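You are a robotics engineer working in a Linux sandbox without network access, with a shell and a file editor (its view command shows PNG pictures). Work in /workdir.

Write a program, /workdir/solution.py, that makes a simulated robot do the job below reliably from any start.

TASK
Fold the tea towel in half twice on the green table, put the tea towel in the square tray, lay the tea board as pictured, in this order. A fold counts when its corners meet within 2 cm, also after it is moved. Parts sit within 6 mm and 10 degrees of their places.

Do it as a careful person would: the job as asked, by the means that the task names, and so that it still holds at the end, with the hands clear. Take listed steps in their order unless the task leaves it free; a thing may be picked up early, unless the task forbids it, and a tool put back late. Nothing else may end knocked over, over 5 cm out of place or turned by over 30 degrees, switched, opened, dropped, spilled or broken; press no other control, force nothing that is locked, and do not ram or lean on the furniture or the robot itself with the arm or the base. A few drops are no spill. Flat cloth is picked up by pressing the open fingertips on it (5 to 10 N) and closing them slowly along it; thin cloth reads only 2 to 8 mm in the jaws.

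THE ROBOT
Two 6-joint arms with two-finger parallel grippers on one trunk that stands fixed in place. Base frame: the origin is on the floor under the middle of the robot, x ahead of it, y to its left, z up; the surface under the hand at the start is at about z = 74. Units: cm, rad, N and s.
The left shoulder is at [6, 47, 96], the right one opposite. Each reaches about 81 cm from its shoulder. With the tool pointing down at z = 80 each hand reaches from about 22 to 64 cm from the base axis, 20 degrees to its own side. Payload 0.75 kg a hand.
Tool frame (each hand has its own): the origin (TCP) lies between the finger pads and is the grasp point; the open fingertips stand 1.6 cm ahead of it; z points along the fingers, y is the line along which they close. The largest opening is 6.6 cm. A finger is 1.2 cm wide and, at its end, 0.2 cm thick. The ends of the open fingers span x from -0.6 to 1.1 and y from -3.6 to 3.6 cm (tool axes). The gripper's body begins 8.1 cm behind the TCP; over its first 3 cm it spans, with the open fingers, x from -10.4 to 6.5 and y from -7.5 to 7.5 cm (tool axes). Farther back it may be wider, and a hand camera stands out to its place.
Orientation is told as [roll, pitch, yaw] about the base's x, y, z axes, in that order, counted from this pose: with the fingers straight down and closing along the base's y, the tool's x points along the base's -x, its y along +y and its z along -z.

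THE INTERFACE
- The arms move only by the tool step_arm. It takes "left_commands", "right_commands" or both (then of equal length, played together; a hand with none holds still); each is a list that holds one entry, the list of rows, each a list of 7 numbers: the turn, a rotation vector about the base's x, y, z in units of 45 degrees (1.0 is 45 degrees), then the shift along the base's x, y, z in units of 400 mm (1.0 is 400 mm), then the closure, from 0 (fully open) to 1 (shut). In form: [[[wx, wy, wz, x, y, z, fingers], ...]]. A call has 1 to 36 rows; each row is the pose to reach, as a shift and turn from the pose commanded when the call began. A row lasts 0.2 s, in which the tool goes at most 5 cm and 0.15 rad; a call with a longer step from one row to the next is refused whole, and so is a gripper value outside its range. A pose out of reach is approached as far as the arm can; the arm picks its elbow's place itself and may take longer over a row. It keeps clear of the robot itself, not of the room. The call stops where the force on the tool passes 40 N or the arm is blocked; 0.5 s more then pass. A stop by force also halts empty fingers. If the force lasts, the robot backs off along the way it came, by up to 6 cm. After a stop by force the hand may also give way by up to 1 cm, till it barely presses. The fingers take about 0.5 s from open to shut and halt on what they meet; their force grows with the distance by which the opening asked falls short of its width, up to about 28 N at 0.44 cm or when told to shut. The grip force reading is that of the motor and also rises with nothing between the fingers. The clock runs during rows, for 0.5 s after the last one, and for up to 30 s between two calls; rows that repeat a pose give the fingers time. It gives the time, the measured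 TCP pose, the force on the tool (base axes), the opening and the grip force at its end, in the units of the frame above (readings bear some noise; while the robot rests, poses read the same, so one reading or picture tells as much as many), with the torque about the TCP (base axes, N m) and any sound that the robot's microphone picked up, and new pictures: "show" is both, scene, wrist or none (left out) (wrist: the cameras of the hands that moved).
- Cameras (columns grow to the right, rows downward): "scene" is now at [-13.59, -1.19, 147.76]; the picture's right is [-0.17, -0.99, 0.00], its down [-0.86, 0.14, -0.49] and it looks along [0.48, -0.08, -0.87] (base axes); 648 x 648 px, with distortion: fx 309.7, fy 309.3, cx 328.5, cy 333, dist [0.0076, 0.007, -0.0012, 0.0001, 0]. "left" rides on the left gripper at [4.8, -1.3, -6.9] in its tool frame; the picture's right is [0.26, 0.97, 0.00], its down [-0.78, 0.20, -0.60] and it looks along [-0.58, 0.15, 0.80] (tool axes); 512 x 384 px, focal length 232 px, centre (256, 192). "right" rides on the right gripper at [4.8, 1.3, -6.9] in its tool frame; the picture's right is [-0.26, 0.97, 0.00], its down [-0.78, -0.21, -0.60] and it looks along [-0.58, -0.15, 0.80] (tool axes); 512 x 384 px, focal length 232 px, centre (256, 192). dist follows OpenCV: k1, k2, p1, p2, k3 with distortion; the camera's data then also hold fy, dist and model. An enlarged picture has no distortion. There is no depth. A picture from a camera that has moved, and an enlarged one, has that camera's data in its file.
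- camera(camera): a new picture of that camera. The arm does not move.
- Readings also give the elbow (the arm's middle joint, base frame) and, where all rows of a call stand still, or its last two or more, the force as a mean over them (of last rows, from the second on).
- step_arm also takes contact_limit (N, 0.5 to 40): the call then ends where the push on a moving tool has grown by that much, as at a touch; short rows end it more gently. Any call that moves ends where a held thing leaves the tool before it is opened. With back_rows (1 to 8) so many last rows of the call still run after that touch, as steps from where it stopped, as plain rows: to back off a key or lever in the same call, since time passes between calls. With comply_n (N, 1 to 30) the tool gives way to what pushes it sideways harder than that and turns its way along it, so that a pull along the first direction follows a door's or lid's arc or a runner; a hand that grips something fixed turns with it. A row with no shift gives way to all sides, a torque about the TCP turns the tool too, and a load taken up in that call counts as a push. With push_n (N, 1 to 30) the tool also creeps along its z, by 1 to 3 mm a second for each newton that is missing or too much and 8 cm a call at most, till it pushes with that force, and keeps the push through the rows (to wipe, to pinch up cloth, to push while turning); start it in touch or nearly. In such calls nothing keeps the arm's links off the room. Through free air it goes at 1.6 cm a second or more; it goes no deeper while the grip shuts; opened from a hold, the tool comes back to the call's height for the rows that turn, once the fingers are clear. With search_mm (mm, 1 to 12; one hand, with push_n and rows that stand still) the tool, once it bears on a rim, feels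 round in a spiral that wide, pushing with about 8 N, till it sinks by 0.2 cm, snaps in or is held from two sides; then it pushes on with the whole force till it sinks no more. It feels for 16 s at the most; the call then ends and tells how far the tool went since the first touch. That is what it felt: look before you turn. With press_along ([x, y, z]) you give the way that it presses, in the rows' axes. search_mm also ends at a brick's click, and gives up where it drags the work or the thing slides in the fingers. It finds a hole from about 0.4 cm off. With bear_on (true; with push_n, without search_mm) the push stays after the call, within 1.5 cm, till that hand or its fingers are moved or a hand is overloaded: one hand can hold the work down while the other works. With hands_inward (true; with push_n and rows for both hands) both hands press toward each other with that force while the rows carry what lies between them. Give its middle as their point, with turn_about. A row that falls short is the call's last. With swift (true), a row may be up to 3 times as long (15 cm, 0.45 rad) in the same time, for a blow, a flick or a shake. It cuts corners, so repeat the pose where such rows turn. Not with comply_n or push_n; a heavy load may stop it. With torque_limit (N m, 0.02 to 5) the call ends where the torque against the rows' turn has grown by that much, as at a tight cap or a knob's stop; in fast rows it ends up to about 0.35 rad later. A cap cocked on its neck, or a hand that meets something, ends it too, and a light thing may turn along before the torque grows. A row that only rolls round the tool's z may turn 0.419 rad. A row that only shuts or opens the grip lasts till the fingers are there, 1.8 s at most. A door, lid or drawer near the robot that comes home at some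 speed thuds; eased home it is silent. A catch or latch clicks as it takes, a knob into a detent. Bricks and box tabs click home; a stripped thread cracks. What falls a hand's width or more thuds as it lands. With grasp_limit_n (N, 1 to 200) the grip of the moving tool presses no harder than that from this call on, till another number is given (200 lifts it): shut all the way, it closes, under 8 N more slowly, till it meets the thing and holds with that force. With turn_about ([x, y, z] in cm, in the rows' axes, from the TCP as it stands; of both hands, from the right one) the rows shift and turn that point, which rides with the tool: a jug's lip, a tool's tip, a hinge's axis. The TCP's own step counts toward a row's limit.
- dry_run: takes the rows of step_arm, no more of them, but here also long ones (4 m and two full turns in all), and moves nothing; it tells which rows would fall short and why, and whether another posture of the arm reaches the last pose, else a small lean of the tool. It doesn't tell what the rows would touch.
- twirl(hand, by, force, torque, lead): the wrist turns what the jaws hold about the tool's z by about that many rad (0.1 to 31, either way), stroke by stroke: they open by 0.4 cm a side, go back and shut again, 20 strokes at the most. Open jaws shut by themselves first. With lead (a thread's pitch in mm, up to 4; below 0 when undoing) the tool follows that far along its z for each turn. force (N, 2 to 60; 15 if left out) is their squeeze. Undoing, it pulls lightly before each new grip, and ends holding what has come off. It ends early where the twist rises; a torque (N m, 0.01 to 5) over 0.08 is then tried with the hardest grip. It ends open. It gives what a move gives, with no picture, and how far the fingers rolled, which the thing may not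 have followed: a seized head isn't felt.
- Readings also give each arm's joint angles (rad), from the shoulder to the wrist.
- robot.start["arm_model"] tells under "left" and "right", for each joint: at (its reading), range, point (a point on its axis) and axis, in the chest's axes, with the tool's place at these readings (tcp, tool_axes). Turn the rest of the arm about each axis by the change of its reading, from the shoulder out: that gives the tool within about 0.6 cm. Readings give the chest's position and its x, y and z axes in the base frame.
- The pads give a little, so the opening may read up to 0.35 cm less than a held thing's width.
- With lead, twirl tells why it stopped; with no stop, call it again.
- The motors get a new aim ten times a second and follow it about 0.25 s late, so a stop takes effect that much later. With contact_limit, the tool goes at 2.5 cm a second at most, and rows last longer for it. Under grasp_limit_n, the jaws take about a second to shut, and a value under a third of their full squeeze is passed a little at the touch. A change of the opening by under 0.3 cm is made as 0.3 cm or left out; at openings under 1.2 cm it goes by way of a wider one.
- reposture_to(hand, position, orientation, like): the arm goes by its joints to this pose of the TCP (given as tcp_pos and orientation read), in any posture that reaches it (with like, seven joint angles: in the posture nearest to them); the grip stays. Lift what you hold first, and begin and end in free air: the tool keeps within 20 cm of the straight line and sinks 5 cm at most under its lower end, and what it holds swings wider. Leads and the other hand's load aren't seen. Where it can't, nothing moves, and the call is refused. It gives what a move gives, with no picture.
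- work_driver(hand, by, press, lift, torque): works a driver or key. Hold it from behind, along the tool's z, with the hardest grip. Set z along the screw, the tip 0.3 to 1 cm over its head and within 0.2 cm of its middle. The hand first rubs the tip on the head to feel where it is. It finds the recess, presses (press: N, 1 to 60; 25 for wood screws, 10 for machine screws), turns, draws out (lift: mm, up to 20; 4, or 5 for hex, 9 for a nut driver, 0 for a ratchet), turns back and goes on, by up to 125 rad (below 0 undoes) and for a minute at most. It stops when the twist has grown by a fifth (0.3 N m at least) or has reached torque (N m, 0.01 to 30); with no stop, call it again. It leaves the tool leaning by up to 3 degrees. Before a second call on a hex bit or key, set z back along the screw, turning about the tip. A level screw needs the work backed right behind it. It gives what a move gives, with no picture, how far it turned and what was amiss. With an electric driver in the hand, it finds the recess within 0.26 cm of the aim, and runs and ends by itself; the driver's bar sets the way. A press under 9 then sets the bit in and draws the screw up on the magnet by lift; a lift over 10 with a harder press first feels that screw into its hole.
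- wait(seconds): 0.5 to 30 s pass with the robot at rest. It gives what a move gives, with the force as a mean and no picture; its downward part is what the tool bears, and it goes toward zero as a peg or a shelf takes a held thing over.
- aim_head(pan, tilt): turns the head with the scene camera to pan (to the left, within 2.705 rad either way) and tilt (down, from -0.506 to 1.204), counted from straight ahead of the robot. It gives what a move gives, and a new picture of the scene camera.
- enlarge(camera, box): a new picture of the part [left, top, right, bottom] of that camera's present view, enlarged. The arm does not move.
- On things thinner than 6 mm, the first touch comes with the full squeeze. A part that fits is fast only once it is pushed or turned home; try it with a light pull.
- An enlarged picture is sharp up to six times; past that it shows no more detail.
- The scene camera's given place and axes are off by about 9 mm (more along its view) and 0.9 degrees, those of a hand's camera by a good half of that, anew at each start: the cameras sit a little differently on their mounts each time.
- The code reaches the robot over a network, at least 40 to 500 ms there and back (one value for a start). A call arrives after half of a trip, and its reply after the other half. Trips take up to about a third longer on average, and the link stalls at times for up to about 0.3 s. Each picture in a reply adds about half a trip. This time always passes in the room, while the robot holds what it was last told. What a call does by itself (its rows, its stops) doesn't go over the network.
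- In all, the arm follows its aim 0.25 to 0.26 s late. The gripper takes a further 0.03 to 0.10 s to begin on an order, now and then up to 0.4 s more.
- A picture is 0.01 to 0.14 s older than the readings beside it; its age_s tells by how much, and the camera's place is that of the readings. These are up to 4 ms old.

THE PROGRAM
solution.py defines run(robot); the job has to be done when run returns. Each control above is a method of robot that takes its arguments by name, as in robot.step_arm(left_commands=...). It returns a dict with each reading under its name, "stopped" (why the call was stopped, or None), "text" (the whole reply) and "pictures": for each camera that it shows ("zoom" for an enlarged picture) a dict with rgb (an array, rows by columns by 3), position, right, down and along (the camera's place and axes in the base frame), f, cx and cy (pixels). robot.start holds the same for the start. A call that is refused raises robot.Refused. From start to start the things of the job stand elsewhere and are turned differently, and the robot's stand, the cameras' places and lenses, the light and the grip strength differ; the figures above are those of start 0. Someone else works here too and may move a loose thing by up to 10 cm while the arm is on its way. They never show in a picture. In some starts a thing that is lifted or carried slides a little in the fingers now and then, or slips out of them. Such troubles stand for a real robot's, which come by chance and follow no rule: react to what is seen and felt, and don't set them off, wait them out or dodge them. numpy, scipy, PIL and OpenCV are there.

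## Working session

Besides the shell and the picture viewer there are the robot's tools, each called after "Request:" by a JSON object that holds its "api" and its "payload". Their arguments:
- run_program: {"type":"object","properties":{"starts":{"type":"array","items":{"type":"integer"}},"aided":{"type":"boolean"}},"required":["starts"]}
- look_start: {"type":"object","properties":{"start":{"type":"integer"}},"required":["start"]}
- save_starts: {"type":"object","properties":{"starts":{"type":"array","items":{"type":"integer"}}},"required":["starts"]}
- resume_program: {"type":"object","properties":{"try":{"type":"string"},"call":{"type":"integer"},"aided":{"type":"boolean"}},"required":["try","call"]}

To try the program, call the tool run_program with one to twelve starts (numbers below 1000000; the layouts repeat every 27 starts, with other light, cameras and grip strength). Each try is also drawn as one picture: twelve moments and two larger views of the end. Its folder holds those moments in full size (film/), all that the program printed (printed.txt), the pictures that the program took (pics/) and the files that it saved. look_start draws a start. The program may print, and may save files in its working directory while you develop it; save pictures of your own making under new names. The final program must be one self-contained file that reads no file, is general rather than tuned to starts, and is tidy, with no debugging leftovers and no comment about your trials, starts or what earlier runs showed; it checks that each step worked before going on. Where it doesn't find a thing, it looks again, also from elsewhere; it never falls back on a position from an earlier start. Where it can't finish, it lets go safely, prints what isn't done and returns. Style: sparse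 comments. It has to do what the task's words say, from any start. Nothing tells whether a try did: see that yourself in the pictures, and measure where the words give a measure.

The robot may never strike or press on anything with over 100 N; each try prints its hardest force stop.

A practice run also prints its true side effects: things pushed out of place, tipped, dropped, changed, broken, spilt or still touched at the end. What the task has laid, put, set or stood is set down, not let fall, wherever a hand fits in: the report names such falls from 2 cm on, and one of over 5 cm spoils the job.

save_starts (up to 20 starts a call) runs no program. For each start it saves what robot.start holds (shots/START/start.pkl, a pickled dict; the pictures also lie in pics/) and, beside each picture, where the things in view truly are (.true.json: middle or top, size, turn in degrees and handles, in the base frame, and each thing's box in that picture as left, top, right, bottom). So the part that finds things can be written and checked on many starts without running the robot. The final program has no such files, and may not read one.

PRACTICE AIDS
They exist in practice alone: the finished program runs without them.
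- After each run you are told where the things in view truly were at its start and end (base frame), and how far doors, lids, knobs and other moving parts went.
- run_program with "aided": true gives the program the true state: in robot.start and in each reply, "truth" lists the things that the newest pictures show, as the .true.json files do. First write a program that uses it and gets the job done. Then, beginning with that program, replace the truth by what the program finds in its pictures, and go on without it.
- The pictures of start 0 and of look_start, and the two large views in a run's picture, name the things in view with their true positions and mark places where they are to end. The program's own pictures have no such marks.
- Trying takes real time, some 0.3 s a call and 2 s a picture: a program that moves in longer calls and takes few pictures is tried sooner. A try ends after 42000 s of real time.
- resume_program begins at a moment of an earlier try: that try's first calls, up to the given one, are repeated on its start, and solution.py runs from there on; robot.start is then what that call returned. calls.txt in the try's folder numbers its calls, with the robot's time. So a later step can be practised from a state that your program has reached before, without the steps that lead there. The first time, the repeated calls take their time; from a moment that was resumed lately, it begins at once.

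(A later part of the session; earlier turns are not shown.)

```bash
cd /workdir && ls && wc -l src/*.py && cat exp/r18.py && cat f2.sh
```

```text
L.py
an60.py
body.py
body2.py
body3.py
build.sh
calfit.py
calmod.py
calmod2.py
calplan.py
calrep.py
col.py
cv.py
d1.py
d2.py
d3.py
d4.py
d5.py
d6.py
data
det.py
dry.py
ed.py
exp
f1log.py
f2.sh
f2abs.py
f2log.py
fake.py
ff.py
fl.py
fr.py
fz.py
kin.py
kinfit.py
last.sh
lg.sh
log.txt
mont.py
obs.pkl
off.py
p.py
pick.py
pics
plans.py
potp.py
prof.py
r.sh
runs
sc.py
seq.py
sh.py
shots
show_truth.py
sight.pkl
slots
solution.py
src
start0
t.py
tp.py
tp2.py
tv.py
vis.py
wl.py
wm.py
zones.py
zz.py
   461 src/a_core.py
   195 src/b_board.py
   129 src/c_things.py
   175 src/d_scene.py
   133 src/e_porter.py
   266 src/f_hands.py
   185 src/g_cloth.py
   745 src/h_folder.py
  2289 total
VARS=[dict(name='P',landing=1.45,bias=.85,along=1,take=4.2),
 dict(name='Q',landing=1.95,bias=.85,along=1,take=6.0),
 dict(name='R',landing=0.9,bias=.5,along=0),
 dict(name='S',landing=1.45,bias=.3,along=1,take=5.0)]
STARTS=[14,41,68,95,3,30,57,84,12,39,21,48]
def run(robot):
    robot,rig,scene=begin(robot); watch_folder(); trace(Porter,'set_aside'); trace(Folder,'smooth','comb','swivel','retrieve','rub')
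    F=Folder(rig,scene,Porter(rig,scene)); log('zone',F.place); S=instrument(robot,rig,scene,F,250)
    try:
        V.update(VARS[STARTS.index(start_number())%4],square=0)
        cycle(robot,rig,scene,F,S)
    except Enough: say2('enough')
    except Trouble as e: say2('trouble',e)
    except Exception: log(traceback.format_exc()); print('crash')
#!/bin/bash
# f2.sh DIR : fold-2 part of a log, short
awk '/LAYERS/{b=""} {b=b"\n"$0} END{print b}' $1/log.txt | grep -vE "SNAP [a-z]+[LR] |STATE|area|SNAP \[" | sed -e 's/SNAP \([a-z]*\) .*jaws/\1 jaws/' -e 's/array//g' -e "s/'left', //g" -e "s/'right', //g" -e 's/[][()]//g' | paste -sd' ' | sed -e 's/#\([0-9]*\) t=[0-9.]* rt=[0-9]*/\n\1/g' -e 's/  */ /g' -e 's/>>>/\n>>>/g' -e 's/ press /\n   press /g' | cut -c1-260
```

Request:
{"api": "run_program", "payload": {"starts": [14,41,68,95,3,30,57,84,12,39,21,48], "aided": true}}

```text
start 14: the program ran to its end; ended at 315 s after 202 calls; force stops 0; side effects: none; picture: runs/075_start14/film.png
truly, at the start (base frame, cm): tea towel middle [50.2, -4.2, 75.9], its own corners [[45.4, 4.7, 74.1], [46.4, -7.1, 74.1], [57.8, -11.8, 74.1], [59.2, 6.2, 74.1]], 34% lying open; green table top [58.8, 25.0, 74.0], turned 90.0 degrees; basket top [56.6, 32.5, 74.5], turned -88.0 degrees; bamboo tea board middle [43.8, -33.5, 75.1], turned -90.0 degrees; cup stand middle [32.3, 32.2, 74.6], turned -50.0 degrees; celadon cup middle [33.9, 41.7, 76.0], turned 36.0 degrees; cup stand middle [35.4, 7.7, 74.6], turned -57.0 degrees; celadon cup middle [41.1, 33.1, 76.0], turned -87.0 degrees; cup stand middle [28.7, 20.9, 74.6], turned -93.0 degrees; celadon cup middle [50.2, 12.7, 76.0], turned 129.0 degrees; small clay pot middle [72.6, -35.0, 76.8], turned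 148.0 degrees; steel infuser middle [64.6, 11.3, 75.8], turned 162.0 degrees; clay lid middle [51.5, -14.4, 75.5], turned 83.0 degrees; square tray middle [56.6, 32.5, 75.5], turned -88.0 degrees; thumb nut middle [35.8, 48.0, 74.5], turned -90.0 degrees; circuit board middle [43.8, 50.5, 75.0], turned -90.0 degrees
truly, at the end (base frame, cm): tea towel middle [43.8, 3.5, 74.2], its own corners [[25.3, -3.9, 74.2], [51.2, -14.9, 74.8], [62.0, 10.9, 74.1], [39.1, 19.8, 74.1]], 96% lying open; green table top [58.8, 25.0, 74.0], turned 90.0 degrees; basket top [56.6, 32.5, 74.5], turned -88.0 degrees; bamboo tea board middle [43.8, -33.5, 75.1], turned -90.0 degrees; cup stand middle [32.3, 32.2, 74.6], turned -50.0 degrees; celadon cup middle [33.9, 41.7, 76.0], turned 36.0 degrees; cup stand middle [36.4, 23.7, 74.6], turned -46.0 degrees; celadon cup middle [41.1, 33.1, 76.0], turned -87.0 degrees; cup stand middle [28.7, 20.9, 74.6], turned -93.0 degrees; celadon cup middle [41.5, 40.5, 76.0], turned 128.0 degrees; small clay pot middle [72.6, -35.0, 76.8], turned 148.0 degrees; steel infuser middle [65.7, 11.3, 75.8], turned 169.0 degrees; clay lid middle [63.4, -40.6, 75.5], turned 53.0 degrees; thumb nut middle [30.8, 48.0, 74.5], turned -90.0 degrees; thumb nut middle [35.8, 48.0, 74.5], turned -90.0 degrees; thumb nut middle [30.8, 53.0, 74.5], turned -90.0 degrees
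enough

start 41: the program ran to its end; ended at 428 s after 222 calls; force stops 0; side effects: none; picture: runs/075_start41/film.png
truly, at the start (base frame, cm): tea towel middle [50.2, -4.2, 75.9], its own corners [[45.4, 4.7, 74.1], [46.4, -7.1, 74.1], [57.8, -11.9, 74.1], [59.2, 6.2, 74.1]], 34% lying open; green table top [58.8, 25.0, 74.0], turned 90.0 degrees; basket top [56.6, 32.5, 74.5], turned -88.0 degrees; bamboo tea board middle [43.8, -33.5, 75.1], turned -90.0 degrees; cup stand middle [32.3, 32.1, 74.6], turned -50.0 degrees; celadon cup middle [33.9, 41.7, 76.0], turned 36.0 degrees; cup stand middle [35.4, 7.6, 74.6], turned -57.0 degrees; celadon cup middle [41.1, 33.0, 76.0], turned -87.0 degrees; cup stand middle [28.7, 20.9, 74.6], turned -93.0 degrees; celadon cup middle [50.2, 12.6, 76.0], turned 129.0 degrees; small clay pot middle [72.6, -35.0, 76.8], turned 148.0 degrees; steel infuser middle [64.6, 11.3, 75.8], turned 162.0 degrees; clay lid middle [51.5, -14.4, 75.5], turned 83.0 degrees; square tray middle [56.6, 32.5, 75.5], turned -88.0 degrees
truly, at the end (base frame, cm): tea towel middle [58.2, 33.3, 75.1], its own corners [[50.2, 28.1, 74.7], [51.7, 25.8, 74.7], [50.8, 28.5, 74.6], [49.5, 29.6, 75.0]], 26% lying open; green table top [58.8, 25.0, 74.0], turned 90.0 degrees; basket top [56.6, 32.5, 74.5], turned -88.0 degrees; bamboo tea board middle [43.8, -33.5, 75.1], turned -90.0 degrees; cup stand middle [32.3, 32.1, 74.6], turned -50.0 degrees; celadon cup middle [33.9, 41.7, 76.0], turned 36.0 degrees; cup stand middle [36.8, 23.6, 74.6], turned -47.0 degrees; celadon cup middle [41.1, 33.0, 76.0], turned -87.0 degrees; cup stand middle [28.7, 20.9, 74.6], turned -93.0 degrees; celadon cup middle [41.4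, 40.3, 76.0], turned 133.0 degrees; small clay pot middle [72.6, -35.0, 76.8], turned 148.0 degrees; steel infuser middle [64.6, 11.3, 75.8], turned 162.0 degrees; clay lid middle [63.0, -40.3, 75.5], turned 49.0 degrees; thumb nut middle [30.8, 48.0, 74.5], turned -90.0 degrees; thumb nut middle [35.8, 48.0, 74.5], turned -90.0 degrees; thumb nut middle [30.8, 53.0, 74.5], turned -90.0 degrees
flat after 4 t 250.7 [27.8, 28.1, 28.4, 28.5, 39.5, 40.2]
fold1 right near T-A [0.2 0.7 0.2] far U-B [-0.2  0.2  0.1] top 1.4
fold2 Q 2.7 T(-0.2,-0.8,z0.3) A(-0.1,-0.4,z0.1) B(1.4,1.2,z0.3) U(-1.0,-0.1,z0.1) top 2.6
tray 4.4 T(-1.4,-1.3,z1.0) A(-0.0,-0.4,z0.7) B(2.0,1.5,z0.7) U(-0.5,0.2,z0.6) top 3.4

start 68: the program ran to its end; ended at 275 s after 186 calls; force stops 0; side effects: none; picture: runs/075_start68/film.png
truly, at the start (base frame, cm): tea towel middle [50.2, -4.2, 75.9], its own corners [[45.4, 4.7, 74.1], [46.4, -7.1, 74.1], [57.8, -11.8, 74.1], [59.2, 6.2, 74.1]], 34% lying open; green table top [58.8, 25.0, 74.0], turned 90.0 degrees; basket top [56.6, 32.5, 74.5], turned -88.0 degrees; bamboo tea board middle [43.8, -33.5, 75.1], turned -90.0 degrees; cup stand middle [32.3, 32.2, 74.6], turned -50.0 degrees; celadon cup middle [33.9, 41.7, 76.0], turned 36.0 degrees; cup stand middle [35.4, 7.7, 74.6], turned -57.0 degrees; celadon cup middle [41.1, 33.1, 76.0], turned -87.0 degrees; cup stand middle [28.7, 20.9, 74.6], turned -93.0 degrees; celadon cup middle [50.2, 12.7, 76.0], turned 129.0 degrees; small clay pot middle [72.6, -35.0, 76.8], turned 148.0 degrees; steel infuser middle [64.6, 11.3, 75.8], turned 162.0 degrees; clay lid middle [51.5, -14.4, 75.5], turned 83.0 degrees
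truly, at the end (base frame, cm): tea towel middle [39.3, 0.3, 74.7], its own corners [[32.3, 7.5, 74.1], [31.3, 4.7, 74.1], [33.6, 7.1, 74.1], [33.1, 7.9, 74.5]], 26% lying open; green table top [58.8, 25.0, 74.0], turned 90.0 degrees; basket top [56.6, 32.5, 74.5], turned -88.0 degrees; bamboo tea board middle [43.8, -33.5, 75.1], turned -90.0 degrees; cup stand middle [32.3, 32.2, 74.6], turned -50.0 degrees; celadon cup middle [33.9, 41.7, 76.0], turned 36.0 degrees; cup stand middle [36.3, 23.8, 74.6], turned -47.0 degrees; celadon cup middle [41.1, 33.1, 76.0], turned -87.0 degrees; cup stand middle [28.7, 20.9, 74.6], turned -93.0 degrees; celadon cup middle [41.3, 40.7, 76.0], turned 129.0 degrees; small clay pot middle [72.6, -35.0, 76.8], turned 148.0 degrees; steel infuser middle [64.6, 11.3, 75.8], turned 162.0 degrees; clay lid middle [63.3, -40.7, 75.5], turned 53.0 degrees; thumb nut middle [30.8, 48.0, 74.5], turned -90.0 degrees; thumb nut middle [35.8, 48.0, 74.5], turned -90.0 degrees; thumb nut middle [30.8, 53.0, 74.5], turned -90.0 degrees
flat after 3 t 188.0 [27.3, 28.0, 28.2, 28.3, 38.8, 40.3]
fold1 right near T-A [0.9 0.6 0.2] far U-B [0.8 0.3 0. ] top 1.5
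fold2 R 3.7 T(-0.5,-1.1,z0.5) A(0.3,-0.7,z0.1) B(1.3,2.1,z0.1) U(-1.0,-0.3,z0.1) top 2.9

start 95: the program ran to its end; ended at 342 s after 225 calls; force stops 0; side effects: none; picture: runs/075_start95/film.png
truly, at the start (base frame, cm): tea towel middle [50.2, -4.2, 75.9], its own corners [[45.4, 4.7, 74.1], [46.4, -7.1, 74.1], [57.8, -11.9, 74.1], [59.2, 6.2, 74.1]], 34% lying open; green table top [58.8, 25.0, 74.0], turned 90.0 degrees; basket top [56.6, 32.5, 74.5], turned -88.0 degrees; bamboo tea board middle [43.8, -33.5, 75.1], turned -90.0 degrees; cup stand middle [32.3, 32.1, 74.6], turned -50.0 degrees; celadon cup middle [33.9, 41.7, 76.0], turned 36.0 degrees; cup stand middle [35.4, 7.6, 74.6], turned -57.0 degrees; celadon cup middle [41.1, 33.0, 76.0], turned -87.0 degrees; cup stand middle [28.7, 20.9, 74.6], turned -93.0 degrees; celadon cup middle [50.2, 12.6, 76.0], turned 129.0 degrees; small clay pot middle [72.6, -35.0, 76.8], turned 148.0 degrees; steel infuser middle [64.6, 11.3, 75.8], turned 162.0 degrees; clay lid middle [51.5, -14.4, 75.5], turned 83.0 degrees; square tray middle [56.6, 32.5, 75.5], turned -88.0 degrees
truly, at the end (base frame, cm): tea towel middle [37.1, -2.5, 74.9], its own corners [[25.3, -3.3, 74.1], [30.7, 0.8, 74.7], [33.8, 5.3, 74.1], [30.3, 6.0, 74.1]], 32% lying open; green table top [58.8, 25.0, 74.0], turned 90.0 degrees; basket top [56.6, 32.5, 74.5], turned -88.0 degrees; bamboo tea board middle [43.8, -33.5, 75.1], turned -90.0 degrees; cup stand middle [32.3, 32.1, 74.6], turned -50.0 degrees; celadon cup middle [33.9, 41.7, 76.0], turned 36.0 degrees; cup stand middle [36.7, 23.4, 74.6], turned -47.0 degrees; celadon cup middle [41.1, 33.0, 76.0], turned -87.0 degrees; cup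 stand middle [28.7, 20.9, 74.6], turned -93.0 degrees; celadon cup middle [41.8, 40.4, 76.0], turned 129.0 degrees; small clay pot middle [72.6, -35.0, 76.8], turned 148.0 degrees; steel infuser middle [64.6, 11.3, 75.8], turned 162.0 degrees; clay lid middle [63.4, -40.7, 75.5], turned 53.0 degrees; thumb nut middle [30.8, 48.0, 74.5], turned -90.0 degrees; thumb nut middle [35.8, 48.0, 74.5], turned -90.0 degrees; thumb nut middle [30.8, 53.0, 74.5], turned -90.0 degrees
flat after 6 t 244.6 [27.5, 27.6, 27.7, 28.1, 38.8, 39.6]
fold1 right near T-A [0.2 1.  0.3] far U-B [0.3 0.2 0.1] top 1.4
fold2 S 12.1 T(-0.3,-3.8,z0.1) A(4.7,5.5,z0.1) B(-0.7,1.4,z0.7) U(-3.8,-3.1,z0.1) top 3.4

start 3: the program ran to its end; ended at 257 s after 170 calls; force stops 0; side effects: none; picture: runs/075_start3/film.png
truly, at the start (base frame, cm): tea towel middle [49.8, 0.8, 75.6], its own corners [[45.0, 6.6, 74.3], [45.0, -2.9, 74.1], [57.5, -6.3, 74.1], [60.0, 10.5, 74.1]], 34% lying open; green table top [58.8, 25.0, 74.0], turned 90.0 degrees; basket top [67.7, 32.2, 74.5], turned -72.0 degrees; bamboo tea board middle [43.8, -33.5, 75.1], turned -90.0 degrees; cup stand middle [40.7, 36.2, 74.6], turned -63.0 degrees; celadon cup middle [40.3, 26.6, 76.0], turned -166.0 degrees; cup stand middle [36.9, 13.0, 74.6], turned 34.0 degrees; celadon cup middle [53.2, 11.0, 76.0], turned 4.0 degrees; cup stand middle [38.0, -13.0, 74.6], turned 94.0 degrees; celadon cup middle [30.2, 22.6, 76.0], turned -152.0 degrees; small clay pot middle [72.4, -39.3, 76.8], turned 57.0 degrees; steel infuser middle [47.2, -12.2, 75.8], turned 70.0 degrees; clay lid middle [65.3, -21.0, 75.5], turned -42.0 degrees
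truly, at the end (base frame, cm): tea towel middle [43.6, 2.3, 74.2], its own corners [[29.8, 16.6, 74.1], [32.7, -10.8, 74.1], [57.9, -12.1, 74.2], [57.1, 16.4, 74.1]], 97% lying open; green table top [58.8, 25.0, 74.0], turned 90.0 degrees; basket top [67.7, 32.2, 74.5], turned -72.0 degrees; bamboo tea board middle [43.8, -33.5, 75.1], turned -90.0 degrees; cup stand middle [40.7, 36.2, 74.6], turned -63.0 degrees; celadon cup middle [40.3, 26.6, 76.0], turned -166.0 degrees; cup stand middle [33.2, 30.5, 74.6], turned 34.0 degrees; celadon cup middle [48.1, 30.3, 76.0], turned 44.0 degrees; cup stand middle [63.6, -40.3, 74.6], turned 54.0 degrees; celadon cup middle [30.2, 22.6, 76.0], turned -152.0 degrees; small clay pot middle [72.4, -39.3, 76.8], turned 57.0 degrees; steel infuser middle [51.0, 23.3, 75.8], turned 40.0 degrees; clay lid middle [65.3, -21.0, 75.5], turned -42.0 degrees; thumb nut middle [30.8, 48.0, 74.5], turned -90.0 degrees; thumb nut middle [35.8, 48.0, 74.5], turned -90.0 degrees; thumb nut middle [30.8, 53.0, 74.5], turned -90.0 degrees
enough

start 30: the program ran to its end; ended at 510 s after 281 calls; force stops 0; side effects: none; picture: runs/075_start30/film.png
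truly, at the start (base frame, cm): tea towel middle [49.8, 0.8, 75.6], its own corners [[45.0, 6.6, 74.3], [45.0, -2.9, 74.1], [57.5, -6.3, 74.1], [60.0, 10.5, 74.1]], 34% lying open; green table top [58.8, 25.0, 74.0], turned 90.0 degrees; basket top [67.7, 32.2, 74.5], turned -72.0 degrees; bamboo tea board middle [43.8, -33.5, 75.1], turned -90.0 degrees; cup stand middle [40.7, 36.2, 74.6], turned -63.0 degrees; celadon cup middle [40.3, 26.6, 76.0], turned -166.0 degrees; cup stand middle [36.9, 13.0, 74.6], turned 34.0 degrees; celadon cup middle [53.2, 11.0, 76.0], turned 4.0 degrees; cup stand middle [38.0, -13.0, 74.6], turned 94.0 degrees; celadon cup middle [30.2, 22.6, 76.0], turned -152.0 degrees; small clay pot middle [72.4, -39.3, 76.8], turned 57.0 degrees; steel infuser middle [47.2, -12.2, 75.8], turned 70.0 degrees; clay lid middle [65.3, -21.0, 75.5], turned -42.0 degrees; thumb nut middle [30.8, 48.0, 74.5], turned -90.0 degrees; thumb nut middle [35.8, 48.0, 74.5], turned -90.0 degrees; tea set leaflet middle [81.0, -6.4, 87.3], turned -90.0 degrees
truly, at the end (base frame, cm): tea towel middle [68.3, 32.3, 75.2], its own corners [[59.5, 28.5, 75.0], [59.6, 28.1, 74.8], [59.8, 29.8, 74.6], [59.6, 30.7, 74.9]], 24% lying open; green table top [58.8, 25.0, 74.0], turned 90.0 degrees; basket top [67.7, 32.2, 74.5], turned -72.0 degrees; bamboo tea board middle [43.8, -33.5, 75.1], turned -90.0 degrees; cup stand middle [40.7, 36.2, 74.6], turned -63.0 degrees; celadon cup middle [40.3, 26.6, 76.0], turned -166.0 degrees; cup stand middle [33.1, 30.5, 74.6], turned 34.0 degrees; celadon cup middle [48.5, 30.3, 76.0], turned 34.0 degrees; cup stand middle [63.7, -39.9, 74.6], turned 54.0 degrees; celadon cup middle [30.2, 22.6, 76.0], turned -152.0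 degrees; small clay pot middle [72.4, -39.3, 76.8], turned 57.0 degrees; steel infuser middle [51.2, 23.2, 75.8], turned 40.0 degrees; clay lid middle [65.3, -21.0, 75.5], turned -42.0 degrees; thumb nut middle [30.8, 48.0, 74.5], turned -90.0 degrees; thumb nut middle [35.8, 48.0, 74.5], turned -90.0 degrees; thumb nut middle [30.8, 53.0, 74.5], turned -90.0 degrees
flat after 6 t 362.2 [28.2, 28.3, 28.5, 28.7, 40.1, 40.2]
fold1 right near T-A [0.2 0.8 0.2] far U-B [ 0.5 -0.5  0.1] top 1.3
fold2 Q 1.8 T(-0.1,0.0,z0.8) A(0.3,0.1,z0.4) B(0.8,0.3,z0.1) U(-0.9,-0.4,z0.1) top 2.5
tray 2.6 T(-1.3,-0.6,z0.9) A(0.8,0.2,z1.0) B(1.1,0.4,z0.8) U(-0.6,-0.0,z0.6) top 3.7

start 57: the program ran to its end; ended at 327 s after 223 calls; force stops 0; side effects: none; picture: runs/075_start57/film.png
truly, at the start (base frame, cm): tea towel middle [49.8, 0.8, 75.6], its own corners [[45.0, 6.6, 74.3], [45.0, -2.9, 74.1], [57.5, -6.3, 74.1], [60.0, 10.5, 74.1]], 34% lying open; green table top [58.8, 25.0, 74.0], turned 90.0 degrees; basket top [67.7, 32.2, 74.5], turned -72.0 degrees; bamboo tea board middle [43.8, -33.5, 75.1], turned -90.0 degrees; cup stand middle [40.7, 36.2, 74.6], turned -63.0 degrees; celadon cup middle [40.3, 26.6, 76.0], turned -166.0 degrees; cup stand middle [36.9, 13.0, 74.6], turned 34.0 degrees; celadon cup middle [53.2, 11.1, 76.0], turned 4.0 degrees; cup stand middle [38.0, -12.9, 74.6], turned 94.0 degrees; celadon cup middle [30.2, 22.6, 76.0], turned -152.0 degrees; small clay pot middle [72.4, -39.2, 76.8], turned 57.0 degrees; steel infuser middle [47.2, -12.2, 75.8], turned 70.0 degrees; clay lid middle [65.3, -21.0, 75.5], turned -42.0 degrees
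truly, at the end (base frame, cm): tea towel middle [48.2, -13.4, 74.6], its own corners [[38.6, -9.0, 74.3], [40.2, -11.6, 74.1], [41.2, -9.4, 74.1], [38.8, -9.6, 74.4]], 28% lying open; green table top [58.8, 25.0, 74.0], turned 90.0 degrees; basket top [67.7, 32.2, 74.5], turned -72.0 degrees; bamboo tea board middle [43.8, -33.5, 75.1], turned -90.0 degrees; cup stand middle [40.7, 36.2, 74.6], turned -63.0 degrees; celadon cup middle [40.3, 26.6, 76.0], turned -166.0 degrees; cup stand middle [33.3, 30.5, 74.6], turned 33.0 degrees; celadon cup middle [47.8, 30.2, 76.0], turned 44.0 degrees; cup stand middle [63.9, -40.2, 74.6], turned 53.0 degrees; celadon cup middle [30.2, 22.6, 76.0], turned -152.0 degrees; small clay pot middle [72.4, -39.2, 76.8], turned 57.0 degrees; steel infuser middle [50.8, 23.2, 75.8], turned 39.0 degrees; clay lid middle [65.3, -21.0, 75.5], turned -42.0 degrees; thumb nut middle [30.8, 48.0, 74.5], turned -90.0 degrees; thumb nut middle [35.8, 48.0, 74.5], turned -90.0 degrees; thumb nut middle [30.8, 53.0, 74.5], turned -90.0 degrees
flat after 4 t 237.3 [26.7, 27.5, 27.8, 28.2, 38.3, 39.6]
fold1 right near T-A [1.1 1.2 0. ] far U-B [1.1 0.3 0. ] top 1.7
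fold2 R 3.1 T(0.9,-0.3,z0.4) A(1.1,-0.9,z0.3) B(-0.5,1.7,z0.1) U(-1.5,-0.5,z0.1) top 3.0
trouble there is no way to the tray

start 84: the program ran to its end; ended at 534 s after 288 calls; force stops 0; side effects: none; picture: runs/075_start84/film.png
truly, at the start (base frame, cm): tea towel middle [49.8, 0.8, 75.6], its own corners [[45.0, 6.6, 74.3], [45.0, -2.9, 74.1], [57.5, -6.3, 74.1], [60.0, 10.5, 74.1]], 34% lying open; green table top [58.8, 25.0, 74.0], turned 90.0 degrees; basket top [67.7, 32.2, 74.5], turned -72.0 degrees; bamboo tea board middle [43.8, -33.5, 75.1], turned -90.0 degrees; cup stand middle [40.7, 36.2, 74.6], turned -63.0 degrees; celadon cup middle [40.3, 26.6, 76.0], turned -166.0 degrees; cup stand middle [36.9, 13.0, 74.6], turned 34.0 degrees; celadon cup middle [53.2, 11.0, 76.0], turned 4.0 degrees; cup stand middle [38.0, -13.0, 74.6], turned 94.0 degrees; celadon cup middle [30.2, 22.6, 76.0], turned -152.0 degrees; small clay pot middle [72.4, -39.3, 76.8], turned 57.0 degrees; steel infuser middle [47.2, -12.2, 75.8], turned 70.0 degrees; clay lid middle [65.3, -21.0, 75.5], turned -42.0 degrees; thumb nut middle [35.8, 48.0, 74.5], turned -90.0 degrees; thumb nut middle [30.8, 48.0, 74.5], turned -90.0 degrees; square tray middle [67.7, 32.2, 75.5], turned -72.0 degrees
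truly, at the end (base frame, cm): tea towel middle [68.1, 32.1, 75.2], its own corners [[59.6, 28.2, 75.1], [59.9, 27.9, 74.7], [59.3, 30.0, 74.6], [59.6, 29.1, 75.4]], 24% lying open; green table top [58.8, 25.0, 74.0], turned 90.0 degrees; basket top [67.7, 32.2, 74.5], turned -72.0 degrees; bamboo tea board middle [43.8, -33.5, 75.1], turned -90.0 degrees; cup stand middle [40.7, 36.2, 74.6], turned -63.0 degrees; celadon cup middle [40.3, 26.6, 76.0], turned -166.0 degrees; cup stand middle [33.0, 30.6, 74.6], turned 34.0 degrees; celadon cup middle [48.0, 30.4, 76.0], turned 34.0 degrees; cup stand middle [63.8, -40.1, 74.6], turned 53.0 degrees; celadon cup middle [30.2, 22.6, 76.0], turned -152.0 degrees; small clay pot middle [72.4, -39.3, 76.8], turned 57.0 degrees; steel infuser middle [51.0, 23.3, 75.8], turned 40.0 degrees; clay lid middle [65.3, -21.0, 75.5], turned -42.0 degrees; thumb nut middle [30.8, 48.0, 74.5], turned -90.0 degrees; thumb nut middle [35.8, 48.0, 74.5], turned -90.0 degrees; thumb nut middle [30.8, 53.0, 74.5], turned -90.0 degrees
flat after 7 t 363.6 [26.7, 28.0, 28.0, 28.1, 38.3, 40.0]
fold1 right near T-A [0.3 0.8 0.3] far U-B [0.4 1.6 0.1] top 3.1
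fold2 S 1.9 T(0.5,0.2,z0.8) A(-0.1,0.2,z0.7) B(0.4,0.5,z0.4) U(-0.9,-0.8,z0.1) top 3.1
tray 2.2 T(-0.3,-0.1,z1.4) A(0.6,0.2,z1.1) B(0.7,0.6,z0.7) U(-1.0,-0.7,z0.6) top 3.8

start 12: the program ran to its end; ended at 306 s after 209 calls; force stops 0; side effects: none; picture: runs/075_start12/film.png
truly, at the start (base frame, cm): tea towel middle [51.9, -4.1, 75.9], its own corners [[40.7, 2.4, 74.1], [49.9, -7.0, 74.1], [60.7, -13.7, 74.1], [59.0, 7.4, 74.1]], 41% lying open; green table top [58.8, 20.0, 74.0], turned 90.0 degrees; basket top [60.7, 28.7, 74.5], turned -91.0 degrees; bamboo tea board middle [45.1, -38.1, 75.1], turned -93.0 degrees; cup stand middle [30.6, 36.6, 74.6], turned -101.0 degrees; celadon cup middle [43.6, 34.9, 76.0], turned -97.0 degrees; cup stand middle [42.5, 22.1, 74.6], turned 40.0 degrees; celadon cup middle [44.8, 10.2, 76.0], turned -109.0 degrees; cup stand middle [30.8, 19.5, 74.6], turned -65.0 degrees; celadon cup middle [34.9, 2.5, 76.0], turned -146.0 degrees; small clay pot middle [77.4, -43.5, 76.8], turned -147.0 degrees; steel infuser middle [60.8, -20.6, 75.8], turned 132.0 degrees; clay lid middle [47.4, -21.7, 75.5], turned -87.0 degrees; square tray middle [60.7, 28.7, 75.5], turned -91.0 degrees; thumb nut middle [35.8, 43.0, 74.5], turned -90.0 degrees; thumb nut middle [30.8, 43.0, 74.5], turned -90.0 degrees
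truly, at the end (base frame, cm): tea towel middle [62.1, 27.6, 75.0], its own corners [[54.4, 21.5, 74.7], [56.4, 19.8, 74.9], [54.8, 22.5, 74.6], [54.3, 24.2, 75.0]], 28% lying open; green table top [58.8, 20.0, 74.0], turned 90.0 degrees; basket top [60.7, 28.7, 74.5], turned -91.0 degrees; bamboo tea board middle [45.1, -38.1, 75.1], turned -93.0 degrees; cup stand middle [30.6, 36.6, 74.6], turned -101.0 degrees; celadon cup middle [43.6, 34.9, 76.0], turned -97.0 degrees; cup stand middle [42.5, 22.1, 74.6], turned 40.0 degrees; celadon cup middle [29.0, 29.6, 76.0], turned -109.0 degrees; cup stand middle [30.8, 19.5, 74.6], turned -65.0 degrees; celadon cup middle [35.5, 26.2, 76.0], turned -126.0 degrees; small clay pot middle [77.4, -43.5, 76.8], turned -147.0 degrees; steel infuser middle [60.8, -20.6, 75.8], turned 132.0 degrees; clay lid middle [47.4, -21.7, 75.5], turned -87.0 degrees; thumb nut middle [30.8, 43.0, 74.5], turned -90.0 degrees; thumb nut middle [30.8, 48.0, 74.5], turned -90.0 degrees; thumb nut middle [35.8, 43.0, 74.5], turned -90.0 degrees
flat after 4 t 180.3 [27.4, 28.2, 28.2, 28.2, 39.4, 39.8]
fold1 right near T-A [0.4 0.8 0.1] far U-B [ 0.6 -0.1  0.1] top 1.4
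fold2 P 3.0 T(0.4,-0.5,z0.2) A(-0.4,-0.5,z0.2) B(1.2,1.5,z0.1) U(-1.1,-0.5,z0.1) top 2.4
tray 4.9 T(-2.0,-1.1,z1.0) A(0.6,-0.5,z0.7) B(1.9,1.9,z0.9) U(-0.5,-0.3,z0.6) top 2.7

start 39: the program ran to its end; ended at 333 s after 204 calls; force stops 0; side effects: none; picture: runs/075_start39/film.png
truly, at the start (base frame, cm): tea towel middle [51.9, -4.1, 75.9], its own corners [[40.7, 2.4, 74.1], [49.9, -7.0, 74.1], [60.7, -13.7, 74.1], [59.0, 7.4, 74.1]], 41% lying open; green table top [58.8, 20.0, 74.0], turned 90.0 degrees; basket top [60.7, 28.7, 74.5], turned -91.0 degrees; bamboo tea board middle [45.1, -38.1, 75.1], turned -93.0 degrees; cup stand middle [30.6, 36.6, 74.6], turned -101.0 degrees; celadon cup middle [43.6, 34.9, 76.0], turned -97.0 degrees; cup stand middle [42.5, 22.1, 74.6], turned 40.0 degrees; celadon cup middle [44.8, 10.2, 76.0], turned -109.0 degrees; cup stand middle [30.8, 19.5, 74.6], turned -65.0 degrees; celadon cup middle [34.9, 2.5, 76.0], turned -146.0 degrees; small clay pot middle [77.4, -43.5, 76.8], turned -147.0 degrees; steel infuser middle [60.8, -20.6, 75.8], turned 132.0 degrees; clay lid middle [47.4, -21.7, 75.5], turned -87.0 degrees; square tray middle [60.7, 28.7, 75.5], turned -91.0 degrees; thumb nut middle [35.8, 43.0, 74.5], turned -90.0 degrees; thumb nut middle [30.8, 43.0, 74.5], turned -90.0 degrees
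truly, at the end (base frame, cm): tea towel middle [61.5, 29.1, 75.7], its own corners [[55.1, 24.0, 74.6], [56.5, 23.0, 74.6], [61.9, 22.9, 74.6], [52.2, 27.9, 74.6]], 20% lying open; green table top [58.8, 20.0, 74.0], turned 90.0 degrees; basket top [60.7, 28.7, 74.5], turned -91.0 degrees; bamboo tea board middle [45.1, -38.1, 75.1], turned -93.0 degrees; cup stand middle [30.6, 36.6, 74.6], turned -101.0 degrees; celadon cup middle [43.6, 34.9, 76.0], turned -97.0 degrees; cup stand middle [42.5, 22.1, 74.6], turned 40.0 degrees; celadon cup middle [46.1, 28.4, 76.0], turned -89.0 degrees; cup stand middle [30.8, 19.5, 74.6], turned -65.0 degrees; celadon cup middle [35.1, 26.6, 76.0], turned -126.0 degrees; small clay pot middle [77.4, -43.5, 76.8], turned -147.0 degrees; steel infuser middle [60.8, -20.6, 75.8], turned 132.0 degrees; clay lid middle [47.4, -21.7, 75.5], turned -87.0 degrees; thumb nut middle [30.8, 43.0, 74.5], turned -90.0 degrees; thumb nut middle [30.8, 48.0, 74.5], turned -90.0 degrees; thumb nut middle [35.8, 43.0, 74.5], turned -90.0 degrees
flat after 4 t 198.6 [27.8, 28.1, 28.1, 28.2, 39.1, 40.2]
fold1 right near T-A [0.8 0.9 0.1] far U-B [ 0.9 -0.8  0.3] top 1.4
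fold2 Q 3.0 T(0.1,0.4,z0.4) A(-0.3,-0.9,z0.5) B(1.2,1.1,z0.1) U(-1.2,-0.6,z0.5) top 2.7
tray 10.9 T(-2.5,-4.9,z0.6) A(0.7,-1.2,z0.6) B(1.4,0.4,z0.6) U(0.4,5.7,z0.6) top 4.6

start 21: the program ran to its end; ended at 306 s after 200 calls; force stops 0; side effects: none; picture: runs/075_start21/film.png
truly, at the start (base frame, cm): tea towel middle [49.3, -3.1, 75.6], its own corners [[38.1, 1.9, 76.2], [45.6, -5.1, 74.1], [58.8, -11.0, 74.1], [56.5, 8.2, 74.1]], 40% lying open; green table top [58.8, 25.0, 74.0], turned 90.0 degrees; basket top [60.7, 35.9, 74.5], turned -96.0 degrees; bamboo tea board middle [42.6, -31.4, 75.1], turned -89.0 degrees; cup stand middle [38.8, 14.8, 74.6], turned 118.0 degrees; celadon cup middle [29.0, 26.9, 76.0], turned -70.0 degrees; cup stand middle [36.3, 39.1, 74.6], turned -18.0 degrees; celadon cup middle [52.4, 16.1, 76.0], turned 98.0 degrees; cup stand middle [42.5, 23.9, 74.6], turned 107.0 degrees; celadon cup middle [35.8, 3.0, 76.0], turned 75.0 degrees; small clay pot middle [70.4, -36.2, 76.8], turned -6.0 degrees; steel infuser middle [49.1, -15.0, 75.8], turned 46.0 degrees; clay lid middle [66.9, -12.7, 75.5], turned -85.0 degrees; square tray middle [60.7, 35.9, 75.5], turned -96.0 degrees; thumb nut middle [35.8, 48.0, 74.5], turned -90.0 degrees; thumb nut middle [30.8, 48.0, 74.5], turned -90.0 degrees
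truly, at the end (base frame, cm): tea towel middle [38.4, -4.0, 74.5], its own corners [[29.7, 2.2, 74.1], [33.3, 2.0, 74.2], [33.9, 2.8, 74.2], [30.2, 2.8, 74.1]], 28% lying open; green table top [58.8, 25.0, 74.0], turned 90.0 degrees; basket top [60.7, 35.9, 74.5], turned -96.0 degrees; bamboo tea board middle [42.6, -31.4, 75.1], turned -89.0 degrees; cup stand middle [36.7, 29.6, 74.6], turned 128.0 degrees; celadon cup middle [29.0, 26.9, 76.0], turned -70.0 degrees; cup stand middle [36.3, 39.1, 74.6], turned -18.0 degrees; celadon cup middle [52.4, 16.1, 76.0], turned 98.0 degrees; cup stand middle [42.5, 23.9, 74.6], turned 107.0 degrees; celadon cup middle [31.9, 19.6, 76.0], turned 84.0 degrees; small clay pot middle [70.4, -36.2, 76.8], turned -6.0 degrees; steel infuser middle [62.3, -40.8, 75.8], turned 17.0 degrees; clay lid middle [66.9, -12.7, 75.5], turned -85.0 degrees; thumb nut middle [30.8, 48.0, 74.5], turned -90.0 degrees; thumb nut middle [35.8, 48.0, 74.5], turned -90.0 degrees; thumb nut middle [30.8, 53.0, 74.5], turned -90.0 degrees
flat after 4 t 215.4 [27.3, 27.9, 28.1, 28.5, 38.6, 40.5]
fold1 right near T-A [1.  0.7 0.1] far U-B [1.  0.4 0. ] top 1.6
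fold2 R 4.2 T(1.6,-0.3,z0.1) A(2.1,0.2,z0.1) B(-1.5,0.5,z0.2) U(-2.1,-0.3,z0.2) top 2.3

start 48: the program ran to its end; ended at 379 s after 255 calls; force stops 0; side effects: none; picture: runs/075_start48/film.png
truly, at the start (base frame, cm): tea towel middle [49.3, -3.1, 75.6], its own corners [[38.1, 1.9, 76.2], [45.6, -5.1, 74.1], [58.8, -11.0, 74.1], [56.5, 8.2, 74.1]], 40% lying open; green table top [58.8, 25.0, 74.0], turned 90.0 degrees; basket top [60.7, 35.9, 74.5], turned -96.0 degrees; bamboo tea board middle [42.6, -31.4, 75.1], turned -89.0 degrees; cup stand middle [38.8, 14.8, 74.6], turned 118.0 degrees; celadon cup middle [29.0, 26.9, 76.0], turned -70.0 degrees; cup stand middle [36.3, 39.1, 74.6], turned -18.0 degrees; celadon cup middle [52.4, 16.1, 76.0], turned 98.0 degrees; cup stand middle [42.5, 23.9, 74.6], turned 107.0 degrees; celadon cup middle [35.8, 3.0, 76.0], turned 75.0 degrees; small clay pot middle [70.4, -36.2, 76.8], turned -6.0 degrees; steel infuser middle [49.1, -15.0, 75.8], turned 46.0 degrees; clay lid middle [66.9, -12.7, 75.5], turned -85.0 degrees
truly, at the end (base frame, cm): tea towel middle [61.3, 35.0, 75.3], its own corners [[54.2, 29.5, 75.0], [53.7, 29.6, 74.8], [53.0, 30.3, 74.6], [55.9, 31.7, 76.6]], 25% lying open; green table top [58.8, 25.0, 74.0], turned 90.0 degrees; basket top [60.7, 35.9, 74.5], turned -96.0 degrees; bamboo tea board middle [42.6, -31.4, 75.1], turned -89.0 degrees; cup stand middle [36.9, 29.5, 74.6], turned 128.0 degrees; celadon cup middle [29.0, 26.9, 76.0], turned -70.0 degrees; cup stand middle [36.3, 39.1, 74.6], turned -18.0 degrees; celadon cup middle [44.7, 31.5, 76.0], turned 108.0 degrees; cup stand middle [42.5, 23.9, 74.6], turned 107.0 degrees; celadon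 cup middle [32.3, 19.5, 76.0], turned 84.0 degrees; small clay pot middle [70.4, -36.2, 76.8], turned -6.0 degrees; steel infuser middle [62.2, -40.9, 75.8], turned 13.0 degrees; clay lid middle [66.9, -12.7, 75.5], turned -85.0 degrees; thumb nut middle [30.8, 48.0, 74.5], turned -90.0 degrees; thumb nut middle [35.8, 48.0, 74.5], turned -90.0 degrees; thumb nut middle [30.8, 53.0, 74.5], turned -90.0 degrees
flat after 4 t 213.4 [27.3, 28.1, 28.2, 28.6, 38.9, 40.5]
fold1 right near T-A [1.1 0.7 0. ] far U-B [1.  0.1 0. ] top 1.7
fold2 S 3.2 T(0.5,-0.9,z0.3) A(1.3,-1.1,z0.1) B(-0.4,1.6,z0.2) U(-1.4,0.5,z0.1) top 1.9
tray 3.8 T(-1.6,1.5,z2.6) A(0.8,0.1,z1.0) B(0.7,-0.4,z0.8) U(0.1,-1.2,z0.6) top 4.4
```

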